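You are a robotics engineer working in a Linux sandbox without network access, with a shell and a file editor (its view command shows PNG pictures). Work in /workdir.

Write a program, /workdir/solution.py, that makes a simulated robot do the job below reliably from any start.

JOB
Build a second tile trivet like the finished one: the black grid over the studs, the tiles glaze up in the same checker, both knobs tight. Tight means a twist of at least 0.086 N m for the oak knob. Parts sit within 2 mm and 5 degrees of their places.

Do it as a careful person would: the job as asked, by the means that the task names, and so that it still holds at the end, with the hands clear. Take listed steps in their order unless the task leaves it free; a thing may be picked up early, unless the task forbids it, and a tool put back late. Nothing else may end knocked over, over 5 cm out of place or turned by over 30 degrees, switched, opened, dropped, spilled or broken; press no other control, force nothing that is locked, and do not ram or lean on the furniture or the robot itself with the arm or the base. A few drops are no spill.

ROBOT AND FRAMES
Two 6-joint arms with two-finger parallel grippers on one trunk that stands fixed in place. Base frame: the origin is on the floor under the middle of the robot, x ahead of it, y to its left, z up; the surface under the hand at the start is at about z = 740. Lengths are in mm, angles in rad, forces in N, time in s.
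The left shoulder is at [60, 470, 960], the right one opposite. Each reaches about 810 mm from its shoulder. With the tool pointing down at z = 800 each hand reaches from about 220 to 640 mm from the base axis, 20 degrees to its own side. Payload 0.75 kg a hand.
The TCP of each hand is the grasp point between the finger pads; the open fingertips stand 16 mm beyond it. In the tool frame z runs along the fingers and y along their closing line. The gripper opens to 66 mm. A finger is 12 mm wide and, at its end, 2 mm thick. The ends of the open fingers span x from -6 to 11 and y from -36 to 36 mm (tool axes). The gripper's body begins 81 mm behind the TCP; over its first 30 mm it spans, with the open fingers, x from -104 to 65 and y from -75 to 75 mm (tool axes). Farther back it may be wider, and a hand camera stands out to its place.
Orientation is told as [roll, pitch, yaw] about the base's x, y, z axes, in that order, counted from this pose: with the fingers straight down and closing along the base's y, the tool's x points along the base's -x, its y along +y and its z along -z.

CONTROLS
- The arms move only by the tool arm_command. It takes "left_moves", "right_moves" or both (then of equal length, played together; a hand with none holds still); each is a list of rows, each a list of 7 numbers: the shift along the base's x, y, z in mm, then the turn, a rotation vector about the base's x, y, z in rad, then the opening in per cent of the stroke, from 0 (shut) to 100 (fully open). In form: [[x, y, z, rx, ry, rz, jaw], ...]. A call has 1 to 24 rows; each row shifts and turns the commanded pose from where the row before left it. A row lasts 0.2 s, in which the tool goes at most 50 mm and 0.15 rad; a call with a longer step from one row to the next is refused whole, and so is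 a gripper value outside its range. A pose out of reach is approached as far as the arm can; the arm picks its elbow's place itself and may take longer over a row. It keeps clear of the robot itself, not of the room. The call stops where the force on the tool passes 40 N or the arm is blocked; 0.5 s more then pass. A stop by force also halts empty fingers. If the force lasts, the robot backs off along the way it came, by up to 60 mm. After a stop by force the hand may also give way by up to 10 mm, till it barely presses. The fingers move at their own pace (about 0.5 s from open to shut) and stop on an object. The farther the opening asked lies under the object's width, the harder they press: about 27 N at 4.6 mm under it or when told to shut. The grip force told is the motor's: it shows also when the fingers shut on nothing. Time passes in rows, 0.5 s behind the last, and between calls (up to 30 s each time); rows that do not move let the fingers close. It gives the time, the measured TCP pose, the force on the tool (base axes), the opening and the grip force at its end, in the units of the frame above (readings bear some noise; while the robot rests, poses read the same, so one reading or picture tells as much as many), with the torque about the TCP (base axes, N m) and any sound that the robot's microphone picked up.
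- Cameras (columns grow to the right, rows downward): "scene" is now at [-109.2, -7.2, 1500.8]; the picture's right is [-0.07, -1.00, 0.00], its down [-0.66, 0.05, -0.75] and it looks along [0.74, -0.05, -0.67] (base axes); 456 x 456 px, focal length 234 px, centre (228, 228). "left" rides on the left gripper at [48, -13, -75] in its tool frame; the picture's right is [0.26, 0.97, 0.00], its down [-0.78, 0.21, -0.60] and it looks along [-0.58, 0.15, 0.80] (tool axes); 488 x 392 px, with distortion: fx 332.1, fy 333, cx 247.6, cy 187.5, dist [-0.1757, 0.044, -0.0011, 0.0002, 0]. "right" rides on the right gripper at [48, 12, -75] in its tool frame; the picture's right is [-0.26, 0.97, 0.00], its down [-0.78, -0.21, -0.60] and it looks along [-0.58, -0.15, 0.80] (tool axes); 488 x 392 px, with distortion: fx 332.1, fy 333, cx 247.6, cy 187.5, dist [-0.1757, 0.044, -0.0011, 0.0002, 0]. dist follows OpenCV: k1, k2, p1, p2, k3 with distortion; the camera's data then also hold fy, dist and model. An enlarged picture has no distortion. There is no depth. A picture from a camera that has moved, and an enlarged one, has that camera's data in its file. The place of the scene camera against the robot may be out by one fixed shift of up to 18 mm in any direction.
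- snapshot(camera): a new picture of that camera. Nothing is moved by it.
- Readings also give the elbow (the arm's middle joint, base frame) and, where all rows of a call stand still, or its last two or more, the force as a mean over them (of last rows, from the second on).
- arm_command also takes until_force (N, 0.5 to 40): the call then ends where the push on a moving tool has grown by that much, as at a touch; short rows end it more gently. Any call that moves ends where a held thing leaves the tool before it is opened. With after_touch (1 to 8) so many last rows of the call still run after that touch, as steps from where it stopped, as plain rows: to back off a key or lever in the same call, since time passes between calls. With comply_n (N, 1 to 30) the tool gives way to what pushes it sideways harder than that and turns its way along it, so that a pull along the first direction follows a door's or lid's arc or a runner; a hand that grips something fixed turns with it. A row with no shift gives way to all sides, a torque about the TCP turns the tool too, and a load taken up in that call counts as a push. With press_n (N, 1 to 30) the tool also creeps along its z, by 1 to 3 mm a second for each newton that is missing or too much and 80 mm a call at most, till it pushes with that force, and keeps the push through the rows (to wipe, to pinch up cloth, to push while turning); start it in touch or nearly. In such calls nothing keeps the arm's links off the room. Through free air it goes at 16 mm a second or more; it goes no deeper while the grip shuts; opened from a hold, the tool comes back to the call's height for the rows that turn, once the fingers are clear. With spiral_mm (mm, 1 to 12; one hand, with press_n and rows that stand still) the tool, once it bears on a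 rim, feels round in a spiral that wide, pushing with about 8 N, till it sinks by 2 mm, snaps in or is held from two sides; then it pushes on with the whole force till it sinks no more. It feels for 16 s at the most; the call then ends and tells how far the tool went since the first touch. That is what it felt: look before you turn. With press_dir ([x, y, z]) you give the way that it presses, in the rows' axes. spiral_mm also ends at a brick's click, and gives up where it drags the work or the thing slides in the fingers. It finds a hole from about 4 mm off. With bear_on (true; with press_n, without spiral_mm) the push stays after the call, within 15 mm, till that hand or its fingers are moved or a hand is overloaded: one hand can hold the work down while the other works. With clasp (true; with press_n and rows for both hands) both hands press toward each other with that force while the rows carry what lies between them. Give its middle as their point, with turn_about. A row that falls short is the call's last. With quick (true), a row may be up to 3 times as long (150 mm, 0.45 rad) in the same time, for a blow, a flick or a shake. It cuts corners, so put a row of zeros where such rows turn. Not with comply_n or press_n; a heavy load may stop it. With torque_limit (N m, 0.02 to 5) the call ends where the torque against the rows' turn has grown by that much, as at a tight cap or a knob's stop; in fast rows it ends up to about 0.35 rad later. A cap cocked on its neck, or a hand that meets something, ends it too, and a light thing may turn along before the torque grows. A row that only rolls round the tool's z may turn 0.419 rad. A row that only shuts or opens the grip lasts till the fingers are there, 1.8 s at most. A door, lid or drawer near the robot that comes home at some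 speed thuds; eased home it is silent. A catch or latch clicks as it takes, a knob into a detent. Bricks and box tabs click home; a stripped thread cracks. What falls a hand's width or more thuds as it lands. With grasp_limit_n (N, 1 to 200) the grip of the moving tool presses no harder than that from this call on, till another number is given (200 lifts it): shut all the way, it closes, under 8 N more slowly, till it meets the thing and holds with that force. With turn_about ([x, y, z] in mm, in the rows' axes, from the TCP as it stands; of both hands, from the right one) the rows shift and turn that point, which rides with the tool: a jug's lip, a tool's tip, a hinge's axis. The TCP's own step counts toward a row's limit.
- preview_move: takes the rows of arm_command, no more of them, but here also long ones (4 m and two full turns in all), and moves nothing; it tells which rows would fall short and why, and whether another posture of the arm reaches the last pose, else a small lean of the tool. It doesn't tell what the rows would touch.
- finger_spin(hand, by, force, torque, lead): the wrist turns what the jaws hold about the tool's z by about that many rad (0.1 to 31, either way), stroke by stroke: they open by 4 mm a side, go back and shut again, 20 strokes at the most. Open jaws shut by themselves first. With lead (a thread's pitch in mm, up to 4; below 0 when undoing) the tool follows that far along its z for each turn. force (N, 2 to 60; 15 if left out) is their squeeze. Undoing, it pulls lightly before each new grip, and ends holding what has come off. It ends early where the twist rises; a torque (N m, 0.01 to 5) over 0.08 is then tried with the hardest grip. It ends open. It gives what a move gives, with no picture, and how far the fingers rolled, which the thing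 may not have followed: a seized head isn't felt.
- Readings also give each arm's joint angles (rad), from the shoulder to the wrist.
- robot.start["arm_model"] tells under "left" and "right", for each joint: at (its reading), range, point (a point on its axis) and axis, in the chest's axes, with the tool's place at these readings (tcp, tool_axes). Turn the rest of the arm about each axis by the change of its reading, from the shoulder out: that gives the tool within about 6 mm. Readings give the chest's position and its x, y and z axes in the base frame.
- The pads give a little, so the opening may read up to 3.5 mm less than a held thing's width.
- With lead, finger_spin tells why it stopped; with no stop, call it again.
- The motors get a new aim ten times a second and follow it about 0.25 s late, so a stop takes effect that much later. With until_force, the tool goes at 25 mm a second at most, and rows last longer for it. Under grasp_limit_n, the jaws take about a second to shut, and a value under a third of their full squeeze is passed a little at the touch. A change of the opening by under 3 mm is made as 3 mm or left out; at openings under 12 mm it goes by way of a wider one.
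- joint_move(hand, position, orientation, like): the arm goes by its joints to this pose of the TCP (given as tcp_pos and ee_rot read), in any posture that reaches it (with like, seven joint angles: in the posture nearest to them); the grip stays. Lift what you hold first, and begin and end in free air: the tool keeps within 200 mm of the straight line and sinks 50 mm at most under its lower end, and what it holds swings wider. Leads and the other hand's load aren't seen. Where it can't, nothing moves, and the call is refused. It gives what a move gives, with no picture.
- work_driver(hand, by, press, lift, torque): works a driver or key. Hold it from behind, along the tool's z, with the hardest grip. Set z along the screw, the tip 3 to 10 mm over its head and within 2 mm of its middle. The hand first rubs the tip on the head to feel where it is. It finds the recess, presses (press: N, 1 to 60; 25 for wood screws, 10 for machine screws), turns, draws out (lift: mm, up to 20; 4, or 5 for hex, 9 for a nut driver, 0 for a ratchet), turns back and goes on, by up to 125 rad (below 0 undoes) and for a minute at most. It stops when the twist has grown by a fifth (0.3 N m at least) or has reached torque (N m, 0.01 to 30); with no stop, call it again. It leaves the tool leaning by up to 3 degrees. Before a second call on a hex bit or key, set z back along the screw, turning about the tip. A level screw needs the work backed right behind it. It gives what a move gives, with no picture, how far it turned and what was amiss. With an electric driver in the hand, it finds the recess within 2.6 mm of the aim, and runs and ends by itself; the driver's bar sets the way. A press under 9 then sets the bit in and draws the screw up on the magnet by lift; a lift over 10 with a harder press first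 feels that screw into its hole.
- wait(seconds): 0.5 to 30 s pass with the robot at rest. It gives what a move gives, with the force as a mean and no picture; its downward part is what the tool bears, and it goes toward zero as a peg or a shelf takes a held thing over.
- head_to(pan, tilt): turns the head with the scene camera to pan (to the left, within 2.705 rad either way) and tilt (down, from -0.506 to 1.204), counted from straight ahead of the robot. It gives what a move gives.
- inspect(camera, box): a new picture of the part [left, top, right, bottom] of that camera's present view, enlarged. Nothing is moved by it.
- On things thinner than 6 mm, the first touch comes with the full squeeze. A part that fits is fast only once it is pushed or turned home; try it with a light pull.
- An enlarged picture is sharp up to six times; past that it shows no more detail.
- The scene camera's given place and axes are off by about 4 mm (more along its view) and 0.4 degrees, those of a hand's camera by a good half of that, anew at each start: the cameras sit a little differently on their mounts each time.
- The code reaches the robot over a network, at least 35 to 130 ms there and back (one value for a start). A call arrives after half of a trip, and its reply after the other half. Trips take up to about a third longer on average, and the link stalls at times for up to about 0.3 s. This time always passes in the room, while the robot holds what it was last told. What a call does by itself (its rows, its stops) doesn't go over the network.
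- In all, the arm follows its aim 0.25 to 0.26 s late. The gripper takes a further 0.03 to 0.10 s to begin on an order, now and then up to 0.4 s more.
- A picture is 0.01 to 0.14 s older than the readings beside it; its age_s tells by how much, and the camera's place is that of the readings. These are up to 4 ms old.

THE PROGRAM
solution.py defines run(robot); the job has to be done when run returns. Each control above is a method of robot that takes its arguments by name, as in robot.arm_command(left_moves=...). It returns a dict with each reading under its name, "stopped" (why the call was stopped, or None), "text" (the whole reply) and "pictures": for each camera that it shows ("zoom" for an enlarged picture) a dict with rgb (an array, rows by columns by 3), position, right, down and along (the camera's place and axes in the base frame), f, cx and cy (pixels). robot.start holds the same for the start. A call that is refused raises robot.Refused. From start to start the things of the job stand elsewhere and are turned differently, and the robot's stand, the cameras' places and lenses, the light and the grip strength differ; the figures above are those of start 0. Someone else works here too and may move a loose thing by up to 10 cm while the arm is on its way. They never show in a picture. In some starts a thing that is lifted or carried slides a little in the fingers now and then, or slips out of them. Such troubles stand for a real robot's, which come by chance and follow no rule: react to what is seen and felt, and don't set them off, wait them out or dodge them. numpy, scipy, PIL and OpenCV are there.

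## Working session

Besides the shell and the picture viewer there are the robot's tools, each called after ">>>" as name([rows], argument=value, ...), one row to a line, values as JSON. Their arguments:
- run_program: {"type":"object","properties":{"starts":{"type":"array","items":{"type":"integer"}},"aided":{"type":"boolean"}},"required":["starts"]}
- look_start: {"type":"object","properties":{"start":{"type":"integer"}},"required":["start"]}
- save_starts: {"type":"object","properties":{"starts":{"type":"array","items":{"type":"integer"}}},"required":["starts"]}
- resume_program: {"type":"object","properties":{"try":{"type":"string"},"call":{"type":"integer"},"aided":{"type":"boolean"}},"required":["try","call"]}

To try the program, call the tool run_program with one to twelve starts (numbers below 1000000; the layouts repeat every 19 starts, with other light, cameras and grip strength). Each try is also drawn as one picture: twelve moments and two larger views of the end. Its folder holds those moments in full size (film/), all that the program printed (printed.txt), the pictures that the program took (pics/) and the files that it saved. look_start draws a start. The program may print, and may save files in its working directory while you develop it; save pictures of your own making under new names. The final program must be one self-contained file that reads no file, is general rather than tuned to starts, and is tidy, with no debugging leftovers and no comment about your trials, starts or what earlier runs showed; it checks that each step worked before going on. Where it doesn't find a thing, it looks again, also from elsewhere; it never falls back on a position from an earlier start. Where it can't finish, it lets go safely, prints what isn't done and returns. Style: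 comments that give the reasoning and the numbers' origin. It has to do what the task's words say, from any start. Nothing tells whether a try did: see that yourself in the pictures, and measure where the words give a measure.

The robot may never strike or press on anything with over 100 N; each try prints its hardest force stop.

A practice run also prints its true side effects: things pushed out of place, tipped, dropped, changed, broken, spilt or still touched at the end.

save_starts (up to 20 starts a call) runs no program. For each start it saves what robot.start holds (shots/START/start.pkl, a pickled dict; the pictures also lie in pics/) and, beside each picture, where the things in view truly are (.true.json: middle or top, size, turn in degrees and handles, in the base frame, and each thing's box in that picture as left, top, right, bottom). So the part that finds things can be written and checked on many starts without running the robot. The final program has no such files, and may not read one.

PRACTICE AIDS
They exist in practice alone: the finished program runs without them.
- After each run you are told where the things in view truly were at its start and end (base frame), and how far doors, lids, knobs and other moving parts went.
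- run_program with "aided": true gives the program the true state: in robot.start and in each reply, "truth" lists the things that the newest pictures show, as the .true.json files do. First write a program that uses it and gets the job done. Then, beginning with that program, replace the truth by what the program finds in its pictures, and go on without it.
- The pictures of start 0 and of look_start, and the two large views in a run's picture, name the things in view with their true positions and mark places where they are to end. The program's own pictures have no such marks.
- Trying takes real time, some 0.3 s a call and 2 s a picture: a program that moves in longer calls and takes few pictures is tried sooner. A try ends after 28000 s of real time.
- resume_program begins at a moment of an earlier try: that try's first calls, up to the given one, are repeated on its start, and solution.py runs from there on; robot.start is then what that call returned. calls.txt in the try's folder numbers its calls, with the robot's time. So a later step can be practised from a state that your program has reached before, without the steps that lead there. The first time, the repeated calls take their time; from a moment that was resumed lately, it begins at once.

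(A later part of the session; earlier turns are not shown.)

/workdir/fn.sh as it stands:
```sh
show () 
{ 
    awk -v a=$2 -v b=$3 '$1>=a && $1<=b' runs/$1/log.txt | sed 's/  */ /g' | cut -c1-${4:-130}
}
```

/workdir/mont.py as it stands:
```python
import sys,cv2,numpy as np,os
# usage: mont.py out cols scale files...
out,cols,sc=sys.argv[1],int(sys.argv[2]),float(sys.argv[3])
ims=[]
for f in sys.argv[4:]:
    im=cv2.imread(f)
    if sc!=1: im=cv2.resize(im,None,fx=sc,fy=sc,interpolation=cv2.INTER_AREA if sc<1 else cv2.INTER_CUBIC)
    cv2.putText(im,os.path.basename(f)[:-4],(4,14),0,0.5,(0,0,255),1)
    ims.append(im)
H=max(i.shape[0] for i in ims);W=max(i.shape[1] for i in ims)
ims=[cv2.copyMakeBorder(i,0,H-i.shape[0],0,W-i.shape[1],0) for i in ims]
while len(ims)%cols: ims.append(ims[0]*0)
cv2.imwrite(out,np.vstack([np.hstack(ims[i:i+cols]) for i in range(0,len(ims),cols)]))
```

```bash
cd /workdir; grep -n -E "INJECT|TROUBLE|Trouble|trouble|gather|bare" runs/041_start47/log.txt | sed 's/  */ /g' | cut -c1-220 | head -60
```

```text
57: 74 137 gather 9
62: 82 182 gather: c[462 363 753]t0 c[593 303 751]t0 c[456 289 752]t0 g[538 359 751]t0 c[382 295 752]t0 g[544 433 752]t0 g[469 438 752]t0 g[394 444 751]t0 g[375 369 755]t0
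170: 176 336 INJECT green [461.1 274.3 809.4] yaw-132.3 tilt17.9
173: 179 339 TROUBLE injected drop
189: 191 345 gather 5
196: 202 406 gather: c[592 306 751]t0 c[380 297 753]t0 g[393 446 751]t0 g[470 277 753]t0 g[374 370 756]t0
230: 235 470 INJECT green [329.8 35.8 808.4] yaw-173.7 tilt23.6
233: 238 473 TROUBLE injected drop
249: 250 479 gather 4
253: 253 507 gather: c[590 307 751]t0 g[390 446 751]t0 c[379 297 751]t0 g[328 45 773]t18
282: 278 552 gather 4
283: 278 552 gather: g[497 294 753]t0 c[589 307 751]t0 g[389 446 751]t0 c[378 297 752]t0
345: 337 676 INJECT cream [517.2 164.2 807.3] yaw-30.3 tilt36.5
348: 340 679 TROUBLE injected drop
364: 352 685 gather 2
369: 360 728 gather: g[388 446 751]t0 c[572 133 744]t180
398: 385 761 gather 2
409: 402 843 gather: g[388 447 750]t0
433: 424 893 TROUBLE no tile for a free pocket is in view and in reach
447: 434 897 gather 1
457: 441 934 gather: g[313 20 783]t0
469: 457 964 TROUBLE the hand has come down on something
489: 474 983 gather 2
507: 493 1065 gather: g[314 21 769]t0
536: 517 1093 gather 2
549: 537 1177 gather: g[401 301 752]t0
573: 559 1223 TROUBLE no tile for a free pocket is in view and in reach
587: 569 1227 gather 1
603: 586 1324 gather: 
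604: 586 1324 TROUBLE no tile for a free pocket is in view and in reach
618: 596 1327 gather 1
633: 613 1407 gather: 
634: 613 1407 TROUBLE no tile for a free pocket is in view and in reach
648: 623 1411 gather 1
662: 642 1502 gather: 
663: 642 1502 TROUBLE no tile for a free pocket is in view and in reach
677: 652 1512 gather 1
691: 670 1603 gather: 
692: 670 1603 TROUBLE no tile for a free pocket is in view and in reach
706: 680 1619 gather 1
721: 696 1720 gather: 
722: 696 1720 TROUBLE no tile for a free pocket is in view and in reach
736: 706 1735 gather 1
749: 724 1825 gather: 
750: 724 1825 TROUBLE no tile for a free pocket is in view and in reach
764: 734 1834 gather 1
778: 747 1884 gather: 
779: 747 1884 TROUBLE no tile for a free pocket is in view and in reach
793: 757 1892 gather 1
806: 776 1983 gather: 
807: 776 1983 TROUBLE no tile for a free pocket is in view and in reach
821: 786 1987 gather 1
831: 801 2052 gather: 
832: 801 2052 TROUBLE no tile for a free pocket is in view and in reach
```

```bash
cd /workdir; . ./fn.sh; sed -n '345,412p' runs/041_start47/log.txt | grep -v "check head" | sed 's/  */ /g' | cut -c1-170
```

```text
 337 676 INJECT cream [517.2 164.2 807.3] yaw-30.3 tilt36.5
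 338 677 grip: 55 -> 55.1
 340 679 grip: 0 -> 0.0
 340 679 TROUBLE injected drop
 341 680 release at [517. 163.4 835.9] yaw-30.5 tilt36.9
 342 682 grip: 48 -> 47.8
 343 683 take_stock 
 350 685 see grid 1.00 d0.9/0.5 [365.1 78.9 760.3] yaw-87.7 tilt0.4
 352 685 see grid 1.00 d0.0/0.0 [365.1 78.9 760.3] yaw-87.7 tilt0.4
 352 685 take_stock: edge 254.0 on True filled 7 loose g[388 446 744]0.82 k[ 455 -415 737]0.93 k[ 329 -356 740]0.91
 352 685 gather 2
 354 710 travel: right miss[-0.9 -0.1 0.8] [-0. 0. -0.2] F[2. 2. 4.]
 355 710 stance cream 0.66 off[ 5. 25. -9.] [ 274.7 -187. 741.9] yaw1.4 tilt0.0 TRUE z766 t0
 359 728 travel: left miss[-2.1 0.5 -2.5] [0.2 0.1 0. ] F[-13. 8. 0.]
 360 728 stance cream 0.98 off[ 8. 10. -14.] [572.5 132.8 750.9] yaw145.6 tilt180.0 TRUE z747 t180
 360 728 gather: g[388 446 751]t0 c[572 133 744]t180
 360 728 set_aside Sighting(sha
 360 728 turn cost 17.1 left lean 15>15 [572.5 132.8 750.9] yaw145.6 tilt180.0 -> [400. 300. 762.7] yaw45.0 tilt180.0 2s
 361 734 travel: left miss[-0.5 0.4 -1.7] [ 0.1 0.3 -0. ] F[-6. 4. 1.]
 363 736 see cream 0.96 d1.8/0.7 [571. 132.7 751.6] yaw145.5 tilt179.3
 363 736 grab left cream tilt16 q[0.61 0.95 0.98 0.01 0.88 0.02]
 364 737 settle: True miss[0.5 0.9 1.1] [0.1 0.2 0.4] F[ 2. -1. 4.]
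 365 738 grip: 0 -> 38.9
 367 741 see cream 0.93 d0.9/1.1 held [ 1. -0.6 -10. ] yaw-0.1 tilt14.0
 369 750 travel: left miss[ 2.4 -1.9 3. ] [-0.4 -0.3 -0.4] F[11. -5. -4.]
 370 750 see cream 1.00 d0.2/0.1 held [ 0.9 -0.4 -10. ] yaw-0.2 tilt14.0
 370 750 set_down [[ -0. -1.
 372 753 settle: True miss[-0.5 0.2 0.4] [ 0.1 0. -0. ] F[1. 0. 4.]
 373 754 push: miss[ 0.9 -0.5 0.6] [-0.1 -0.1 0.3] F[-5. 3. 4.]
 373 754 release at [444.9 367.5 761.3] yaw-89.7 tilt179.9
 374 756 grip: 54 -> 54.0
 375 757 take_stock 
 383 761 see grid 1.00 d0.0/0.0 [365.1 78.9 760.3] yaw-87.7 tilt0.4
 385 761 see grid 1.00 d0.0/0.0 [365.1 78.9 760.3] yaw-87.7 tilt0.4
 385 761 take_stock: edge 254.0 on True filled 7 loose g[388 447 743]0.85 k[ 455 -415 737]0.93 k[ 329 -356 740]0.91
 385 761 gather 2
 387 784 travel: left miss[-1.3 0.2 -0.4] [-0.2 0.3 0.2] F[-10. 4. 2.]
 388 784 stance cream 0.38 off[11. 12. -4.] [533.8 369.2 760.8] yaw176.8 tilt180.0 TRUE z756 t180
 389 796 travel: left miss[ 1.2 -0. 1.5] [ 0. -0.2 -0.2] F[10. -6. -3.]
 390 796 stance cream 0.36 off[ 7. 38. -5.] [379.9 399.9 760.1] yaw-109.5 tilt180.0 TRUE z756 t0
 394 814 travel: right miss[-0.2 0.9 0.7] [ 0.3 -0.1 -0.2] F[2. 2. 4.]
 395 814 stance cream 0.67 off[ 5. 24. -9.] [ 275.1 -188.4 741.9] yaw1.1 tilt0.0 TRUE z766 t0
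 399 832 travel: left miss[-0.5 -0. -2.2] [-0.2 0.3 0.3] F[-11. 3. 1.]
 400 832 stance cream 0.55 off[20. 29. -8.] [541.5 454.4 756.9] yaw-3.9 tilt167.4 TRUE z756 t180
 401 843 travel: left miss[-1.1 -0.6 -0.9] [-0. -0.1 -0.2] F[-13. 8. 0.]
 402 843 stance cream 0.49 off[-39. -9. 14.] [532.6 285. 771.6] yaw0.8 tilt90.0 TRUE z756 t180
 402 843 gather: g[388 447 750]t0
 402 843 set_tile (1, 1)
 403 856 travel: left miss[1.3 0.4 1.9] [ 0.4 -0.2 0.1] F[10. -3. -4.]
 404 856 stance green 0.88 off[-11. -0. 6.] [377.1 446.5 749. ] yaw-7.4 tilt0.0 TRUE z756 t0
```

```bash
cd /workdir; sed -n '446,470p;488,510p;535,552p;586,634p' runs/041_start47/log.txt | grep -v "check head" | sed 's/  */ /g' | cut -c1-170
```

```text
 434 897 take_stock: edge 254.0 on True filled 8 loose k[ 455 -415 737]0.93 k[ 329 -356 741]0.91
 434 897 gather 1
 436 921 travel: left miss[-1.9 0.7 -1.1] [0.1 0.5 0.1] F[-9. 12. 2.]
 437 921 see grid 1.00 d1.3/0.3 [365.7 78.1 760.3] yaw-87.7 tilt0.4
 437 921 stance green 0.90 off[ 7. -29. -1.] [424.7 25. 763.1] yaw2.4 tilt0.0 TRUE z766 t0
 438 924 travel: left miss[-0.9 0.5 -4.8] [ 0.3 0.5 -0.2] F[ 10. -16. -4.]
 439 924 see grid 0.99 d1.1/0.2 [365.6 78.1 760.3] yaw-87.6 tilt0.4
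 439 924 stance green 0.36 off[-13. -17. -10.] [368.9 24.2 767.4] yaw-177.4 tilt179.9 TRUE z766 t0
 440 934 travel: left miss[-1.4 -0.7 -1.2] [ 0.4 -0.1 -0.1] F[ 8. -16. -3.]
 441 934 see grid 1.00 d1.1/0.2 [365.6 78. 760.3] yaw-87.6 tilt0.4
 441 934 stance green 0.89 off[-31. 0. 13.] [312.9 20. 776.6] yaw2.4 tilt0.0 TRUE z766 t0
 441 934 gather: g[313 20 783]t0
 441 934 set_aside Sighting(sha
 441 934 turn cost 0.2 left lean -0>-6 [312.9 20. 776.6] yaw-177.6 tilt0.0 -> [427.3 376. 751. ] yaw0.0 tilt5.7 1s
 442 941 travel: left miss[1.9 1.2 1.1] [ 0.1 -0.5 0.2] F[ 8. -16. -2.]
 444 942 see green 0.86 d11.4/0.5 [315.7 17.2 769. ] yaw-177.8 tilt0.0
 444 942 grab left green tilt0 q[ 1.09 0.7 1.28 0. 1.09 -1.99]
 447 946 settle: True miss[-0.5 -0.7 -0.7] [-0.1 0.1 -0.2] F[-5. 9. 2.]
 448 948 grip: 0 -> 38.9
 450 949 see green 0.86 d6.6/2.0 held [ 2.1 0. 27.9] yaw-179.9 tilt178.0
 452 960 travel: left miss[0.4 1.1 1.7] [-0. 0.2 -0.1] F[12. -3. -4.]
 453 960 see green 0.82 d1.0/0.7 held [ 1.4 -0.2 28.8] yaw-179.9 tilt178.7
 453 960 set_down [[ 1. 0
 457 964 TROUBLE the hand has come down on something
 460 975 travel: left miss[ -2.4 2.7 -13.7] [ 1. 0.7 -0.1] F[-7. 13. 0.]
 474 983 take_stock: edge 254.0 on True filled 7 loose k[ 455 -415 738]0.93 k[ 329 -356 741]0.91
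 474 983 gather 2
 476 1007 travel: left miss[-1.7 -0.2 -3.4] [0.1 0.2 0.1] F[-5. 13. 1.]
 477 1007 see grid 0.81 d2.6/0.5 [364.9 79.2 760.4] yaw-87.9 tilt0.4
 477 1007 stance green 0.84 off[-1. -3. -1.] [313.6 20.8 762.4] yaw88.4 tilt0.1 TRUE z769 t10
 478 1018 travel: left miss[ 1.8 1.5 -0.9] [0.1 0.2 0.3] F[-7. 13. -1.]
 479 1018 see grid 0.93 d1.6/0.3 [364.7 79.2 760.4] yaw-87.8 tilt0.4
 479 1018 stance green 0.39 off[-14. -21. -10.] [367.6 25. 767. ] yaw-177.9 tilt179.9 TRUE z766 t0
 483 1039 travel: right miss[-1.1 0.3 1.1] [ 0.2 0.1 -0.1] F[2. 1. 4.]
 484 1039 stance cream 0.55 off[ 0. -1. 3.] [ 270.3 -205.8 760.6] yaw-8.0 tilt90.0 TRUE z769 t10
 488 1058 travel: left miss[-1.4 -0.1 0.7] [0.2 0.1 0.1] F[-2. 6. 2.]
 489 1058 see grid 0.97 d2.4/0.3 [364.6 79.1 760.4] yaw-87.8 tilt0.4
 489 1058 stance cream 0.93 off[ -1. -30. -1.] [309.3 77.5 762.5] yaw2.3 tilt0.0 TRUE z766 t0
 490 1061 travel: left miss[ 0.5 0.7 -0.5] [-0. 0.2 -0.1] F[-7. 10. 1.]
 491 1061 see grid 0.96 d1.0/0.2 [364.5 79.2 760.4] yaw-87.8 tilt0.4
 491 1061 stance green 0.91 off[ -3. -29. -1.] [365.4 79.9 762.9] yaw2.0 tilt0.1 TRUE z766 t0
 492 1065 travel: left miss[-0.4 -0.2 -0.4] [ 0. 0.1 -0.1] F[-9. 13. 1.]
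 493 1065 see grid 0.95 d1.0/0.2 [364.5 79.2 760.4] yaw-87.7 tilt0.4
 493 1065 stance green 0.91 off[ 10. -31. 0.] [423.7 22.2 764.1] yaw1.9 tilt0.0 TRUE z766 t0
 493 1065 gather: g[314 21 769]t0
 493 1065 set_aside Sighting(sha
 493 1065 turn cost 0.5 left lean 0>-6 [313.6 20.8 762.4] yaw-91.6 tilt0.1 -> [427.3 376. 751. ] yaw0.0 tilt5.7 1s
 494 1072 travel: left miss[ 0.5 2.1 -4. ] [ 0.6 -0.1 0.4] F[ 9. -18. -3.]
 517 1093 take_stock: edge 254.0 on True filled 7 loose g[406 302 749]0.86 k[ 456 -415 737]0.95 k[ 330 -356 740]0.91
 517 1093 gather 2
 519 1114 travel: left miss[-0.1 -0.9 1.4] [-0. -0. -0.] F[-5. 3. 3.]
 520 1114 stance green 0.91 off[-5. -2. -6.] [400.6 300.6 745.6] yaw-44.2 tilt0.0 TRUE z756 t0
 521 1117 travel: left miss[ 1.1 -0.2 0.1] [ 0.2 0.1 -0.1] F[ 9. -5. -3.]
 522 1117 stance cream 0.44 off[-19. -23. 14.] [353.2 338.4 777.1] yaw89.0 tilt143.7 TRUE z756 t0
 526 1134 travel: right miss[-0.2 -0.5 0.1] [ 0.3 -0. -0.3] F[1. 2. 4.]
 527 1134 stance cream 0.65 off[ 5. 24. -8.] [ 274.4 -187.7 742.7] yaw1.2 tilt0.0 TRUE z766 t0
 531 1153 travel: left miss[-2.1 0.8 -1.9] [-0. 0.4 0.4] F[-10. 4. 1.]
 532 1153 stance cream 0.40 off[10. 2. -2.] [532. 359.2 762.7] yaw176.4 tilt180.0 TRUE z756 t180
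 534 1168 travel: left miss[1.7 1.1 0.4] [ 0.3 -0.5 -0.4] F[ 9. -1. -4.]
 535 1168 stance cream 0.65 off[ 5. 23. -9.] [387.9 457.4 755.5] yaw-94.1 tilt180.0 TRUE z756 t180
 536 1177 travel: left miss[-1.4 -0.9 -1.2] [ 0.3 0.3 -0.4] F[-9. -0. 1.]
 537 1177 stance cream 0.71 off[-13. 26. 12.] [440.4 450.2 768.4] yaw103.9 tilt72.9 TRUE z756 t180
 537 1177 gather: g[401 301 752]t0
 537 1177 set_tile (1, -1)
 538 1188 travel: left miss[-0.7 -1. -0.3] [-0.2 0.2 0.2] F[11. -4. -3.]
 539 1188 stance green 0.97 off[-0. 1. 2.] [400.3 301.7 747.7] yaw-44.2 tilt0.1 TRUE z756 t0
 569 1227 take_stock: edge 252.0 on True filled 8 loose k[ 457 -415 737]0.95 k[ 330 -356 741]0.91
 569 1227 gather 1
 571 1252 travel: left miss[-1.6 1. -0. ] [0.2 0.2 0. ] F[-5. 11. 1.]
 572 1252 see grid 1.00 d2.1/0.3 [364.6 78.6 760.4] yaw-87.6 tilt0.4
 572 1252 stance green 0.61 off[ 3. -31. 3.] [310.6 16.7 766.8] yaw91.5 tilt19.8 TRUE z766 t0
 573 1263 travel: left miss[ 0.2 -0.6 -0.2] [-0.1 -0. -0. ] F[-4. 14. -0.]
 574 1263 see grid 1.00 d1.3/0.2 [364.6 78.6 760.4] yaw-87.6 tilt0.4
 574 1263 stance green 0.50 off[20. 15. -1.] [299. 20.6 762.9] yaw1.5 tilt0.0 TRUE z766 t0
 578 1287 travel: right miss[-1.8 -0.6 -2.3] [-0.1 0.3 -0.2] F[ -6. -11. 2.]
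 579 1287 see grid 0.98 d1.3/0.3 [364.5 78.5 760.4] yaw-87.6 tilt0.4
 579 1287 stance cream 0.53 off[-14. -8. 6.] [325.6 -25.3 776. ] yaw-38.6 tilt90.1 TRUE z766 t0
 583 1312 travel: left miss[-1.3 -0.8 -3.5] [0.1 0.2 0.1] F[-6. 13. -0.]
 584 1312 see grid 1.00 d0.8/0.2 [364.5 78.5 760.4] yaw-87.6 tilt0.4
 584 1312 stance green 0.46 off[ -9. -11. 5.] [372.1 27.9 781.3] yaw-178.1 tilt155.2 TRUE z766 t0
 585 1324 travel: left miss[ 0.1 1.5 -0.6] [0.4 0.2 0.1] F[ 5. -12. -3.]
 586 1324 see grid 1.00 d1.5/0.1 [364.4 78.5 760.4] yaw-87.5 tilt0.4
 586 1324 stance cream 0.92 off[ 2. -28. -1.] [308.9 77. 762.3] yaw92.4 tilt0.0 TRUE z766 t0
 586 1324 gather: 
 586 1324 TROUBLE no tile for a free pocket is in view and in reach
 586 1324 take_stock 
 594 1327 see grid 1.00 d0.0/0.0 [364.4 78.5 760.4] yaw-87.6 tilt0.4
 596 1327 see grid 1.00 d0.0/0.0 [364.4 78.5 760.4] yaw-87.6 tilt0.4
 596 1327 take_stock: edge 252.0 on True filled 8 loose c[ 276 -344 746]0.71 k[ 457 -415 737]0.93 k[ 330 -356 740]0.91
 596 1327 gather 1
 598 1349 travel: left miss[-1.8 -0.3 -2.3] [0.1 0.3 0. ] F[-6. 11. 0.]
 599 1349 see grid 1.00 d1.6/0.3 [364.4 78.5 760.4] yaw-87.6 tilt0.4
 599 1349 stance green 0.71 off[-30. -9. 14.] [311.9 22.4 777.4] yaw2.3 tilt0.0 TRUE z766 t0
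 603 1370 travel: right miss[-0.7 -0.1 0.3] [-0.1 -0. -0.2] F[1. 1. 4.]
 604 1370 stance cream 0.63 off[ 6. -11. -6.] [ 277.2 -223.7 745.8] yaw-177.8 tilt12.3 TRUE z766 t0
 608 1389 travel: left miss[-1.4 0.5 -1.9] [0.1 0.5 0. ] F[-6. 9. 1.]
 609 1389 see grid 0.99 d0.4/0.0 [364.3 78.5 760.4] yaw-87.5 tilt0.4
 609 1389 stance green 0.95 off[ 5. -26. 0.] [365.3 79.3 763.8] yaw92.9 tilt11.2 TRUE z766 t0
 610 1395 travel: left miss[-0.8 -0.1 -2.1] [ 0. -0.1 -0.1] F[-9. 14. -1.]
 611 1395 see grid 1.00 d1.2/0.2 [364.3 78.5 760.4] yaw-87.5 tilt0.4
 611 1395 stance green 0.92 off[ 8. -27. -0.] [423.4 25.1 763.5] yaw92.5 tilt11.7 TRUE z766 t0
 612 1407 travel: left miss[ 0.4 0.9 -3.5] [ 0.6 0.4 -0.1] F[ 10. -14. -3.]
 613 1407 see grid 1.00 d1.3/0.2 [364.3 78.4 760.4] yaw-87.5 tilt0.4
 613 1407 stance cream 0.91 off[ -1. -29. -1.] [420.8 81.9 762.9] yaw2.4 tilt0.0 TRUE z766 t0
 613 1407 gather: 
 613 1407 TROUBLE no tile for a free pocket is in view and in reach
```

```bash
cd /workdir; grep -n -E "INJECT|TROUBLE|gather:|set_tile|set_aside|turn cost" runs/041_start53/log.txt | sed 's/  */ /g' | cut -c1-170 | head -50
```

```text
67: 97 182 gather: c[525 168 753]t0 c[530 243 751]t0 c[450 170 753]t0 c[601 166 752]t0 g[604 240 753]t0 g[454 244 752]t0 g[532 317 752]t0 g[456 319 751]t0 g[620 310 753]t
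68: 97 182 set_tile (1, 1)
82: 112 224 INJECT green [393.5 84.6 808.3] yaw-160.3 tilt19.6
85: 115 227 TROUBLE injected drop
95: 130 251 gather: c[525 167 753]t0 c[529 243 751]t0 c[601 165 752]t0 c[450 169 754]t0 g[454 244 753]t0 g[604 240 753]t0 g[533 317 751]t0 g[620 310 753]t0 g[394 77 767]t
96: 130 251 set_aside Sighting(sha
97: 130 251 turn cost 1.3 left lean -0>-6 [393.7 77. 760.5] yaw-165.8 tilt0.0 -> [433.3 400. 742. ] yaw0.0 tilt5.7 2s
117: 158 301 gather: c[449 170 753]t0 c[524 168 753]t0 c[528 243 751]t0 c[599 166 753]t0 g[452 244 753]t0 g[602 240 753]t0 g[531 318 751]t0 g[619 311 752]t0 g[376 257 741
118: 158 301 set_tile (1, 1)
146: 184 343 set_tile (1, 0)
161: 199 367 INJECT cream [434.5 113.5 800.1] yaw-51.3 tilt17.4
164: 202 370 TROUBLE injected drop
184: 219 394 gather: c[522 169 753]t0 c[597 168 753]t0 c[526 244 751]t0 g[450 245 753]t0 g[600 242 753]t0 g[528 319 752]t0 g[616 313 753]t0 c[452 145 759]t0
185: 219 394 set_tile (1, 0)
208: 247 444 set_tile (0, 1)
236: 272 481 set_tile (1, -1)
246: 285 507 INJECT green [521.9 213.2 805.1] yaw-29.7 tilt43.0
249: 288 511 TROUBLE injected drop
281: 316 592 gather: c[524 246 751]t0 c[594 169 754]t0 g[448 246 753]t0 g[599 244 753]t0 g[603 323 754]t0
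282: 316 592 set_tile (1, -1)
305: 338 642 TROUBLE a tile does not lie flat in its pocket
341: 374 744 gather: c[604 174 743]t0 c[522 247 751]t0 g[597 245 753]t0 g[612 316 753]t0
342: 374 744 set_tile (0, 0)
370: 402 802 set_tile (-1, 1)
393: 424 837 set_tile (0, -1)
432: 474 924 set_tile (-1, 0)
471: 522 1020 TROUBLE no tile for a free pocket is in view and in reach
501: 546 1099 gather: 
502: 546 1099 TROUBLE no tile for a free pocket is in view and in reach
532: 575 1207 gather: 
533: 575 1207 TROUBLE no tile for a free pocket is in view and in reach
562: 605 1312 gather: 
563: 605 1312 TROUBLE no tile for a free pocket is in view and in reach
592: 637 1409 gather: 
593: 637 1409 TROUBLE no tile for a free pocket is in view and in reach
620: 666 1506 gather: 
621: 666 1506 TROUBLE no tile for a free pocket is in view and in reach
651: 698 1597 gather: 
652: 698 1597 TROUBLE no tile for a free pocket is in view and in reach
682: 727 1685 gather: 
683: 727 1685 TROUBLE no tile for a free pocket is in view and in reach
711: 755 1789 gather: c[ 457 -121 769]t51
712: 755 1789 set_aside Sighting(sha
713: 755 1789 turn cost 1.8 right lean 1>-10 [ 462.5 -122.6 764.7] yaw-12.3 tilt50.6 -> [ 365.1 -236.9 752.8] yaw45.0 tilt40.1 2s
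719: 764 1809 TROUBLE the fingers did not get hold of the part
748: 795 1887 gather: 
749: 795 1887 TROUBLE no tile for a free pocket is in view and in reach
777: 823 1973 gather: 
778: 823 1973 TROUBLE no tile for a free pocket is in view and in reach
805: 858 2072 gather: 
```

```bash
cd /workdir; grep -n -E "INJECT|TROUBLE|gather:|set_tile|set_aside|turn cost" runs/041_start49/log.txt | sed 's/  */ /g' | cut -c1-170 | head -24
```

```text
65: 88 148 gather: c[471 368 750]t0 c[461 292 753]t0 c[535 284 754]t0 g[405 449 750]t0 g[546 360 752]t0 g[553 434 752]t0 g[479 441 751]t0 c[388 300 752]t0 g[395 374 752]t
66: 88 148 set_tile (1, 1)
89: 108 188 set_tile (1, 0)
112: 130 224 set_tile (0, 1)
122: 140 244 INJECT cream [322.9 90.7 800.9] yaw-162.3 tilt0.5
125: 143 248 TROUBLE injected drop
145: 160 269 gather: c[548 289 743]t0 g[404 448 751]t0 g[546 359 752]t0 g[553 433 752]t0 c[387 299 753]t0 g[396 373 752]t0 c[327 70 773]t0
146: 160 269 set_aside Sighting(sha
147: 160 269 turn cost 0.1 left lean 0>-6 [327.4 70.5 765.7] yaw-140.5 tilt0.1 -> [467.5 319.5 751. ] yaw45.0 tilt5.7 1s
175: 186 296 gather: c[471 322 754]t0 c[548 288 743]t0 g[546 358 752]t0 c[387 298 753]t0 g[404 447 751]t0 g[554 432 752]t0 g[396 373 752]t0
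176: 186 296 set_tile (0, 1)
199: 208 341 set_tile (1, -1)
227: 236 384 set_tile (0, 0)
250: 259 420 set_tile (-1, 1)
260: 271 443 INJECT green [365.1 99.1 803.6] yaw-157.7 tilt15.1
263: 274 446 TROUBLE injected drop
295: 299 526 gather: c[472 322 753]t0 c[548 288 743]t0 g[405 447 750]t0
296: 299 526 set_tile (-1, 1)
319: 321 576 set_tile (0, -1)
342: 344 620 set_tile (-1, 0)
366: 368 676 TROUBLE the plinth or the grid is not where it was
372: 378 680 TROUBLE the grid does not lie flat round the tiles
377: 386 680 TROUBLE the grid does not lie flat round the tiles
382: 394 680 TROUBLE the grid does not lie flat round the tiles
```

```bash
cd /workdir; sed -n '258,378p' runs/041_start49/log.txt | sed 's/  */ /g' | cut -c1-150
```

```text
 268 434 see green 0.97 d0.7/0.5 held [ 6.6 -0.2 22.1] yaw-179.8 tilt169.8
 270 441 travel: left miss[ 0.7 -0.6 -3.1] [0.4 0.2 0.2] F[-5. 10. 1.]
 271 443 INJECT green [365.1 99.1 803.6] yaw-157.7 tilt15.1
 272 444 grip: 55 -> 54.9
 274 446 grip: 0 -> 0.0
 274 446 TROUBLE injected drop
 275 447 release at [364.9 97.8 833.7] yaw-157.8 tilt15.4
 276 448 grip: 48 -> 47.9
 277 450 take_stock 
 286 452 see grid 1.00 d1.4/0.1 [349.3 63.8 760.1] yaw89.8 tilt0.2
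 288 452 see grid 1.00 d0.1/0.0 [349.2 63.7 760.1] yaw89.8 tilt0.2
 288 452 check head (-1, -1) False 0.34 xy13.9 z0.7 t6.7 y-1.2 TRUE z766 t0
 288 452 check head (-1, 0) False 0.96 xy5.1 z0.4 t3.0 y0.2 TRUE z766 t0
 288 452 check head (-1, 1) False 0.38 xy12.9 z2.1 t2.2 y-0.2 TRUE z766 t0
 288 452 check head (0, -1) False 0.99 xy4.7 z-0.9 t2.9 y-0.2 TRUE z766 t0
 288 452 check head (0, 0) True 0.98 xy0.6 z0.1 t0.8 y-0.1 TRUE z762 t0
 288 452 check head (0, 1) True 1.00 xy0.2 z0.0 t0.7 y0.2 TRUE z766 t0
 288 452 check head (1, -1) True 0.92 xy0.5 z-0.2 t0.3 y1.0 TRUE z766 t0
 288 452 check head (1, 0) False 0.75 xy0.1 z-0.2 t0.5 y0.0 TRUE z766 t0
 288 452 check head (1, 1) True 0.97 xy0.2 z-0.2 t0.6 y-0.3 TRUE z766 t0
 288 452 take_stock: edge 252.0 on True filled 5 loose c[472 322 746]0.95 c[548 288 736]0.93 g[405 447 744]0.85 k[ 331 -353 739]0.95 k[ 477 -412 737]0
 288 452 gather 4
 290 467 travel: left miss[-3.2 0.9 -2.6] [0.3 0.3 0.2] F[-8. 11. 1.]
 291 467 see grid 0.99 d1.1/0.1 [349.3 63.8 760.1] yaw89.8 tilt0.2
 291 467 stance green 0.55 off[-34. -9. 18.] [358.2 74.3 781.5] yaw-0.2 tilt0.0 TRUE z766 t0
 292 482 travel: left miss[ 0.4 1. -0.8] [ 0.1 0.2 -0.2] F[-5. 8. 1.]
 293 482 see grid 0.99 d1.1/0.1 [349.4 63.6 760.1] yaw89.8 tilt0.2
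 293 482 stance green 0.25 off[-16. 1. -11.] [350.1 8.9 766.3] yaw-90.1 tilt179.9 TRUE z766 t0
 294 496 travel: left miss[ 1.9 -3.3 1.4] [-0.1 -0.3 0. ] F[ 5. -12. -4.]
 295 496 see grid 0.99 d0.7/0.1 [349.5 63.6 760.1] yaw89.8 tilt0.2
 295 496 stance cream 0.19 off[ 1. -5. 10.] [276.9 85.9 780.2] yaw-21.2 tilt89.9 TRUE z766 t0
 296 512 travel: left miss[-0.7 0.9 -0.3] [0.1 0. 0. ] F[-6. 14. -0.]
 297 512 see grid 1.00 d0.9/0.1 [349.6 63.6 760.1] yaw89.9 tilt0.2
 297 512 stance green 0.25 off[-20. -1. -11.] [294.3 8.9 766.2] yaw180.0 tilt180.0 TRUE z766 t0
 298 526 travel: left miss[ 2.9 -0.2 -0.1] [-0.1 0.1 -0. ] F[ 5. -13. -2.]
 299 526 see grid 0.99 d0.6/0.1 [349.6 63.6 760.1] yaw89.9 tilt0.2
 299 526 stance cream 0.54 off[24. 6. -3.] [285. 63.8 761.1] yaw-0.3 tilt0.0 TRUE z766 t0
 299 526 gather: c[472 322 753]t0 c[548 288 743]t0 g[405 447 750]t0
 299 526 set_tile (-1, 1)
 301 546 travel: left miss[0.4 1.4 2.6] [-0. -0.2 0. ] F[10. -1. -3.]
 302 546 stance green 0.93 off[-8. -4. 5.] [396.9 443.1 748.9] yaw-9.4 tilt0.0 TRUE z756 t0
 304 548 see green 0.96 d0.6/0.2 [397.1 443.1 748.4] yaw-99.6 tilt0.0
 304 548 grab left green tilt-10 q[ 0.22 0.32 2.14 -0.31 0.71 -1.29]
 305 550 settle: True miss[-0.6 0.4 1.4] [-0.2 0.1 0.2] F[ 1. -1. 4.]
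 306 551 grip: 0 -> 38.9
 306 551 mend_grip 
 307 551 see green 0.98 d1.3/0.4 held [ 4.5 -0.1 23.5] yaw-179.8 tilt170.0
 310 560 travel: left miss[-4.8 0.4 -4.1] [0.1 0.2 0.3] F[-5. 13. 1.]
 311 560 see green 0.94 d0.7/0.4 held [ 4.6 0.1 22.8] yaw-180.0 tilt169.6
 311 560 see grid 1.00 d1.7/0.2 [349.7 63.5 760.1] yaw89.9 tilt0.2
 311 560 slide_in [[ 0. -1.
 314 563 see green 1.00 d0.1/0.6 held [ 4.7 0.1 22.7] yaw179.8 tilt169.1
 314 563 see grid 0.90 d0.7/0.2 [349.8 63.4 760. ] yaw89.9 tilt0.2
 315 564 settle: True miss[ 1.2 -0.2 -0.6] [ 0.2 -0.1 -0.1] F[-6. 16. 0.]
 318 573 see green 1.00 d0.0/0.5 held [ 4.9 0.1 22.7] yaw179.8 tilt168.6
 318 573 see grid 1.00 d0.4/0.1 [350. 63.3 760. ] yaw89.9 tilt0.2
 318 573 slide_in: True [-0.32 0.51 -0.28]
 318 573 release at [294.1 6.8 759.5] yaw-180.0 tilt0.7
 319 574 grip: 48 -> 47.9
 321 576 see grid 0.94 d0.7/0.1 [350.1 63.2 760.1] yaw89.9 tilt0.2
 321 576 check hand (-1, 1) True 0.97 xy1.1 z0.0 t1.3 y0.3 TRUE z766 t0
 321 576 set_tile (0, -1)
 322 582 travel: left miss[1.9 0.1 2. ] [ 0.1 -0. -0.4] F[14. -4. -3.]
 323 582 stance cream 0.94 off[-5. -2. 2.] [466.9 320.2 748.5] yaw44.4 tilt0.0 TRUE z756 t0
 325 584 see cream 0.94 d1.4/0.1 [467.2 320.5 749.4] yaw-135.6 tilt0.0
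 325 584 grab left cream tilt-10 q[ 0.46 0.51 1.79 -0.27 0.8 -1.74]
 327 587 settle: True miss[-0.9 -0.4 -0.2] [-0.1 0.3 0.2] F[-0. 0. 3.]
 328 588 grip: 0 -> 38.9
 328 588 mend_grip 
 329 588 see cream 1.00 d1.4/0.8 held [ 5.9 0.2 22.2] yaw-179.7 tilt169.7
 333 603 travel: left miss[ 0.4 -0.7 2.1] [ 0.4 -0.3 -0.2] F[-7. 6. 1.]
 334 603 see cream 0.98 d4.4/2.1 held [ 6.7 0.2 26.5] yaw180.0 tilt171.8
 334 603 see grid 0.97 d1.7/0.3 [350. 62.5 760. ] yaw89.9 tilt0.2
 334 603 slide_in [[ 1. 0.
 337 606 see cream 0.99 d0.1/0.3 held [ 6.8 0.1 26.5] yaw180.0 tilt171.4
 337 606 see grid 0.95 d0.9/0.1 [350.1 62.2 760. ] yaw89.9 tilt0.2
 338 607 settle: True miss[0.2 0.6 0.4] [0.1 0.1 0.3] F[ 2. -4. 3.]
 341 616 see cream 0.96 d0.1/0.1 held [ 6.8 0.1 26.5] yaw-180.0 tilt171.4
 341 616 see grid 0.98 d0.1/0.0 [350.1 62.1 760. ] yaw89.9 tilt0.2
 341 616 slide_in: True [-0.56 -0.63 -0.12]
 341 616 release at [406.8 61.5 760.1] yaw90.0 tilt0.3
 342 618 grip: 48 -> 47.9
 344 620 see grid 1.00 d1.1/0.2 [350.3 61.8 760.1] yaw89.9 tilt0.2
 344 620 check hand (0, -1) True 1.00 xy0.9 z-0.1 t0.4 y0.1 TRUE z766 t0
 344 620 set_tile (-1, 0)
 345 626 travel: left miss[ 2.4 4. -1.8] [0.6 0.2 0.3] F[17. -6. -2.]
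 346 626 stance cream 0.68 off[-2. -6. 2.] [544.4 283.3 738.5] yaw-2.3 tilt18.2 TRUE z756 t0
 348 639 travel: left miss[-1.6 -1. -1.3] [-0.5 0.1 -0.1] F[17. -9. -3.]
 350 640 see cream 0.85 d16.9/11.8 [531. 281.8 745.6] yaw173.9 tilt10.9
 350 640 grab left cream tilt-9 q[ 0.45 0.78 1.28 -0.21 1.08 -2.68]
 351 642 settle: True miss[-0.9 0.9 0.3] [-0. 0.3 0.2] F[14. -6. -6.]
 352 643 grip: 0 -> 39.1
 352 643 mend_grip 
 353 643 see cream 0.94 d2.4/1.4 held [ 8.6 -1.4 21.1] yaw-178.9 tilt161.0
 357 659 travel: left miss[-1. -0.6 4.2] [ 0. -0.2 -0.2] F[-6. 8. 1.]
 358 659 see cream 0.97 d0.4/0.4 held [ 8.6 -1.2 20.9] yaw-178.9 tilt161.3
 358 659 see grid 0.91 d0.6/0.1 [350.8 61.7 759.9] yaw90.0 tilt0.2
 358 659 slide_in [[ 1. 0.
 361 662 see cream 0.92 d0.3/0.6 held [ 8.5 -1.2 20.7] yaw-178.7 tilt161.8
 361 662 see grid 0.92 d0.6/0.1 [350.9 61.8 759.9] yaw90.0 tilt0.2
 362 663 settle: True miss[-0.2 1.2 0.6] [-0. 0.1 -0.1] F[-7. 12. 3.]
 365 672 see cream 0.89 d1.2/0.5 held [ 8.6 -0.7 19.5] yaw-178.6 tilt161.3
 365 672 see grid 0.86 d1.8/0.4 [350.6 61. 760. ] yaw90.3 tilt0.2
 365 672 slide_in: True [-0.42 1.53 0.93]
 365 672 release at [349.4 4.5 760.8] yaw90.3 tilt1.3
 366 674 grip: 48 -> 47.5
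 368 676 see grid 0.25 d0.0/0.0 [350.6 61. 760. ] yaw90.3 tilt0.2
 368 676 see grid 0.24 d0.0/0.0 [350.6 61. 760. ] yaw90.3 tilt0.2
 368 676 TROUBLE the plinth or the grid is not where it was
 368 676 take_stock 
 378 680 see grid 0.32 d0.0/0.0 [350.6 61. 760. ] yaw90.3 tilt0.2
 378 680 see grid 1.00 d30.5/3.7 [366.7 0.1 773.9] yaw89.3 tilt2.6
 378 680 see plinth 0.97 d8.4/4.9 [358.4 0.5 740. ] yaw84.5 tilt0.0
 378 680 take_stock: edge 254.0 on False filled 8 loose k[ 345 -412 739]0.94 k[ 479 -434 739]0.85
 378 680 TROUBLE the grid does not lie flat round the tiles
 378 680 take_stock 
 386 680 see grid 1.00 d30.0/3.7 [367.1 0.1 773.4] yaw89.4 tilt2.6
 386 680 see plinth 0.97 d8.6/4.9 [358.5 0.6 740. ] yaw84.5 tilt0.0
 386 680 take_stock: edge 254.0 on False filled 8 loose k[ 345 -412 739]0.92 k[ 479 -434 739]0.86
 386 680 TROUBLE the grid does not lie flat round the tiles
 386 680 take_stock 
```

```bash
cd /workdir; ls runs/041_start49 | head -5; ls runs/041_start49/film; ls runs/041_start49/*.png
```

```text
calls.txt
d0012.jpg
d0014.jpg
d0016.jpg
d0018.jpg
00_0s.png
01_33s.png
02_69s.png
03_107s.png
04_161s.png
05_205s.png
06_258s.png
07_324s.png
08_401s.png
09_512s.png
10_639s.png
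11_754s.png
runs/041_start49/film.png
```

```bash
cd /workdir; sed -n '244,345p' runs/041_start53/log.txt | grep -v -E "check head|travel|see grid" | sed 's/  */ /g' | cut -c1-170; sed -n '470,534p' runs/041_start53/log.txt | grep -v -E "travel|see grid" | sed 's/  */ /g' | cut -c1-170
```

```text
 281 497 see green 0.97 d1.1/1.3 held [ 9.1 -0.5 22.3] yaw-179.8 tilt161.6
 285 507 INJECT green [521.9 213.2 805.1] yaw-29.7 tilt43.0
 286 508 grip: 55 -> 55.0
 288 511 grip: 0 -> 0.0
 288 511 TROUBLE injected drop
 289 512 release at [523.8 212.2 832.1] yaw-29.6 tilt43.6
 290 513 grip: 48 -> 48.2
 291 514 take_stock 
 302 516 take_stock: edge 316.0 on True filled 3 loose c[524 246 744]0.98 c[594 169 748]0.97 g[448 246 746]0.97 g[598 244 746]0.94 g[615 316 749]0.82 c[695 633 739]0.70 k
 302 516 gather 6
 305 535 stance green 0.86 off[-11. 7. -4.] [603.4 322.9 746.7] yaw37.4 tilt0.0 TRUE z756 t0
 307 540 stance cream 0.51 off[ 3. 30. -8.] [517.5 340.6 757.1] yaw179.3 tilt180.0 TRUE z756 t0
 309 551 stance cream 0.34 off[ -1. -17. 14.] [482.4 30.9 781.2] yaw11.0 tilt65.0 TRUE z766 t0
 311 567 stance green 0.38 off[-25. -25. 28.] [362.4 70.5 794.3] yaw-20.3 tilt49.3 TRUE z766 t0
 313 585 stance cream 0.89 off[-34. -1. -1.] [417.7 51. 762.7] yaw-1.0 tilt0.1 TRUE z766 t0
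 316 592 stance green 0.43 off[-20. 29. 2.] [652.5 656.3 757. ] yaw-19.8 tilt66.3 TRUE z756 t0
 316 592 gather: c[524 246 751]t0 c[594 169 754]t0 g[448 246 753]t0 g[599 244 753]t0 g[603 323 754]t0
 316 592 set_tile (1, -1)
 318 606 stance green 0.86 off[-6. 3. 1.] [442.2 249.8 746.5] yaw1.8 tilt0.0 TRUE z756 t0
 320 610 see green 1.00 d1.8/0.1 [441.3 251. 747. ] yaw1.7 tilt0.1
 320 610 grab left green tilt-19 q[0.46 0.74 1.39 0.1 1.37 0.46]
 322 612 settle: True miss[ 0.5 0.1 -0.9] [ 0.1 -0. 0. ] F[-10. 4. 4.]
 323 614 grip: 0 -> 38.7
 323 614 mend_grip 
 324 614 see green 1.00 d0.6/0.2 held [ 9.8 -0.1 21.8] yaw179.9 tilt160.4
 328 625 see green 0.97 d0.4/1.0 held [ 9.2 0.2 21.9] yaw179.8 tilt161.4
 328 625 slide_in [[ 0. -1.
 331 629 see green 1.00 d0.6/0.9 held [ 9.1 0.3 21.5] yaw179.9 tilt162.3
 332 630 settle: True miss[-0.3 0.1 -0.4] [-0.1 0.2 -0.2] F[-12. 15. 1.]
 335 639 see green 0.97 d0.2/1.0 held [ 8.8 0.2 21.5] yaw179.9 tilt163.3
 335 639 slide_in: True [-0.1 0.05 1.07]
 335 639 release at [477.1 45.8 761.4] yaw178.5 tilt1.8
 336 640 grip: 48 -> 48.0
 338 642 check hand (1, -1) False 0.99 xy1.3 z2.4 t0.9 y0.9 TRUE z766 t0
 338 642 TROUBLE a tile does not lie flat in its pocket
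 338 642 take_stock 
 353 662 check hand (1, -1) True 0.95 xy0.5 z1.6 t1.7 y0.5 TRUE z766 t0
 355 666 check hand (1, -1) True 0.93 xy1.1 z1.9 t0.8 y0.6 TRUE z766 t0
 355 666 take_stock: edge 316.0 on True filled 4 loose c[604 174 736]0.98 c[522 247 744]0.98 g[597 245 746]0.94 g[612 316 746]0.74 k[ 375 -534 737]0.96 k[ 540 -455 741]0.
 355 666 gather 5
 360 677 stance green 0.21 off[-20. -4. -5.] [469.1 -14.3 772.8] yaw177.7 tilt179.9 TRUE z762 t0
 362 690 stance green 0.18 off[-23. -6. -8.] [417. -9.6 768.9] yaw177.7 tilt179.9 TRUE z762 t0
 367 713 stance cream 0.92 off[-33. -6. -2.] [361.4 -3.5 761.9] yaw87.1 tilt0.1 TRUE z766 t0
 369 717 stance cream 0.53 off[-12. -0. -12.] [379.1 93.2 754.6] yaw87.9 tilt60.3 TRUE z766 t0
 374 744 stance green 0.52 off[-19. -10. -1.] [416.7 -69. 775.9] yaw177.4 tilt180.0 TRUE z762 t0
 374 744 gather: c[604 174 743]t0 c[522 247 751]t0 g[597 245 753]t0 g[612 316 753]t0
 374 744 set_tile (0, 0)
 380 770 stance green 0.90 off[-9. 6. 3.] [602.7 322.1 748.6] yaw37.2 tilt0.0 TRUE z756 t0
 382 772 see green 1.00 d1.3/0.1 [602.1 321.2 748.2] yaw127.3 tilt0.1
 522 1020 check hand (-1, 0) True 1.00 xy0.5 z0.1 t0.7 y-0.5 TRUE z766 t0
 522 1020 TROUBLE no tile for a free pocket is in view and in reach
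 522 1020 take_stock 
 534 1024 check head (-1, -1) False 0.51 xy4.3 z0.5 t3.3 y0.5 TRUE z766 t0
 534 1024 check head (-1, 0) True 1.00 xy0.4 z0.3 t0.5 y-0.8 TRUE z766 t0
 534 1024 check head (-1, 1) True 0.94 xy1.1 z-0.0 t0.6 y-0.3 TRUE z766 t0
 534 1024 check head (0, -1) True 1.00 xy1.0 z0.4 t0.7 y-0.1 TRUE z766 t0
 534 1024 check head (0, 0) True 1.00 xy1.2 z0.5 t3.0 y0.1 TRUE z762 t0
 534 1024 check head (0, 1) True 1.00 xy1.0 z0.4 t0.6 y-0.1 TRUE z766 t0
 534 1024 check head (1, -1) True 0.97 xy0.8 z0.0 t0.9 y-0.1 TRUE z766 t0
 534 1024 check head (1, 0) True 1.00 xy1.0 z0.2 t1.1 y0.1 TRUE z766 t0
 534 1024 check head (1, 1) True 0.95 xy0.8 z-0.1 t0.4 y-0.5 TRUE z766 t0
 534 1024 take_stock: edge 312.0 on True filled 8 loose k[ 375 -533 737]0.95 k[ 539 -455 741]0.93
 534 1024 gather 1
 538 1043 stance green 0.85 off[ 7. 24. -3.] [420.5 -9.4 760.7] yaw87.8 tilt0.1 TRUE z766 t0
 540 1056 stance green 0.49 off[-21. 20. 23.] [360.3 -78.1 788.9] yaw12.1 tilt48.4 TRUE z766 t0
 542 1070 stance cream 0.19 off[ -9. -10. 21.] [ 434.5 -117.8 788.9] yaw160.2 tilt66.3 TRUE z766 t0
 544 1086 stance cream 0.39 off[ -5. -10. 20.] [492.1 -77.3 793.6] yaw-135.0 tilt113.4 TRUE z766 t0
 546 1099 stance cream 0.22 off[-5. -7. 14.] [324.2 -38.7 784.8] yaw143.5 tilt90.1 TRUE z766 t0
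 546 1099 gather: 
 546 1099 TROUBLE no tile for a free pocket is in view and in reach
 546 1099 take_stock 
 558 1112 check head (-1, -1) False 0.50 xy4.2 z0.5 t3.3 y0.4 TRUE z766 t0
 558 1112 check head (-1, 0) True 1.00 xy0.4 z0.3 t0.5 y-0.8 TRUE z766 t0
 558 1112 check head (-1, 1) True 0.94 xy1.1 z-0.0 t0.6 y-0.3 TRUE z766 t0
 558 1112 check head (0, -1) True 1.00 xy1.0 z0.4 t0.7 y-0.1 TRUE z766 t0
 558 1112 check head (0, 0) True 1.00 xy1.2 z0.5 t3.0 y0.0 TRUE z762 t0
 558 1112 check head (0, 1) True 1.00 xy1.0 z0.3 t0.6 y-0.1 TRUE z766 t0
 558 1112 check head (1, -1) True 0.98 xy0.8 z0.0 t1.0 y-0.1 TRUE z766 t0
 558 1112 check head (1, 0) True 1.00 xy1.0 z0.2 t1.1 y0.1 TRUE z766 t0
 558 1112 check head (1, 1) True 0.95 xy0.8 z-0.1 t0.3 y-0.5 TRUE z766 t0
 558 1112 take_stock: edge 312.0 on True filled 8 loose k[ 374 -532 738]0.95 k[ 539 -455 741]0.93
 558 1112 gather 1
 561 1130 stance green 0.65 off[-10. -24. 9.] [415.3 -1.8 772.7] yaw-2.9 tilt0.0 TRUE z766 t0
 566 1153 stance green 0.41 off[13. 2. 16.] [348.1 -65.2 786.3] yaw117.9 tilt85.8 TRUE z766 t0
 571 1179 stance green 0.84 off[-3. 26. 1.] [367.3 50.2 764.8] yaw-2.3 tilt0.0 TRUE z766 t0
 573 1193 stance cream 0.79 off[ -3. -24. 10.] [475.8 -3.7 774.1] yaw-2.3 tilt0.0 TRUE z766 t0
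 575 1207 stance green 0.66 off[25. 24. -1.] [357.2 51.5 763.4] yaw-93.1 tilt16.7 TRUE z766 t0
 575 1207 gather: 
 575 1207 TROUBLE no tile for a free pocket is in view and in reach
 575 1207 take_stock 
```

```bash
cd /workdir; python mont.py v/a.png 3 1 runs/041_start49/d0291.jpg runs/041_start49/d0346.jpg runs/041_start49/d0350.jpg runs/041_start49/d0353.jpg runs/041_start49/d0365.jpg runs/041_start49/d0368.jpg
```

```text
(no output)
```

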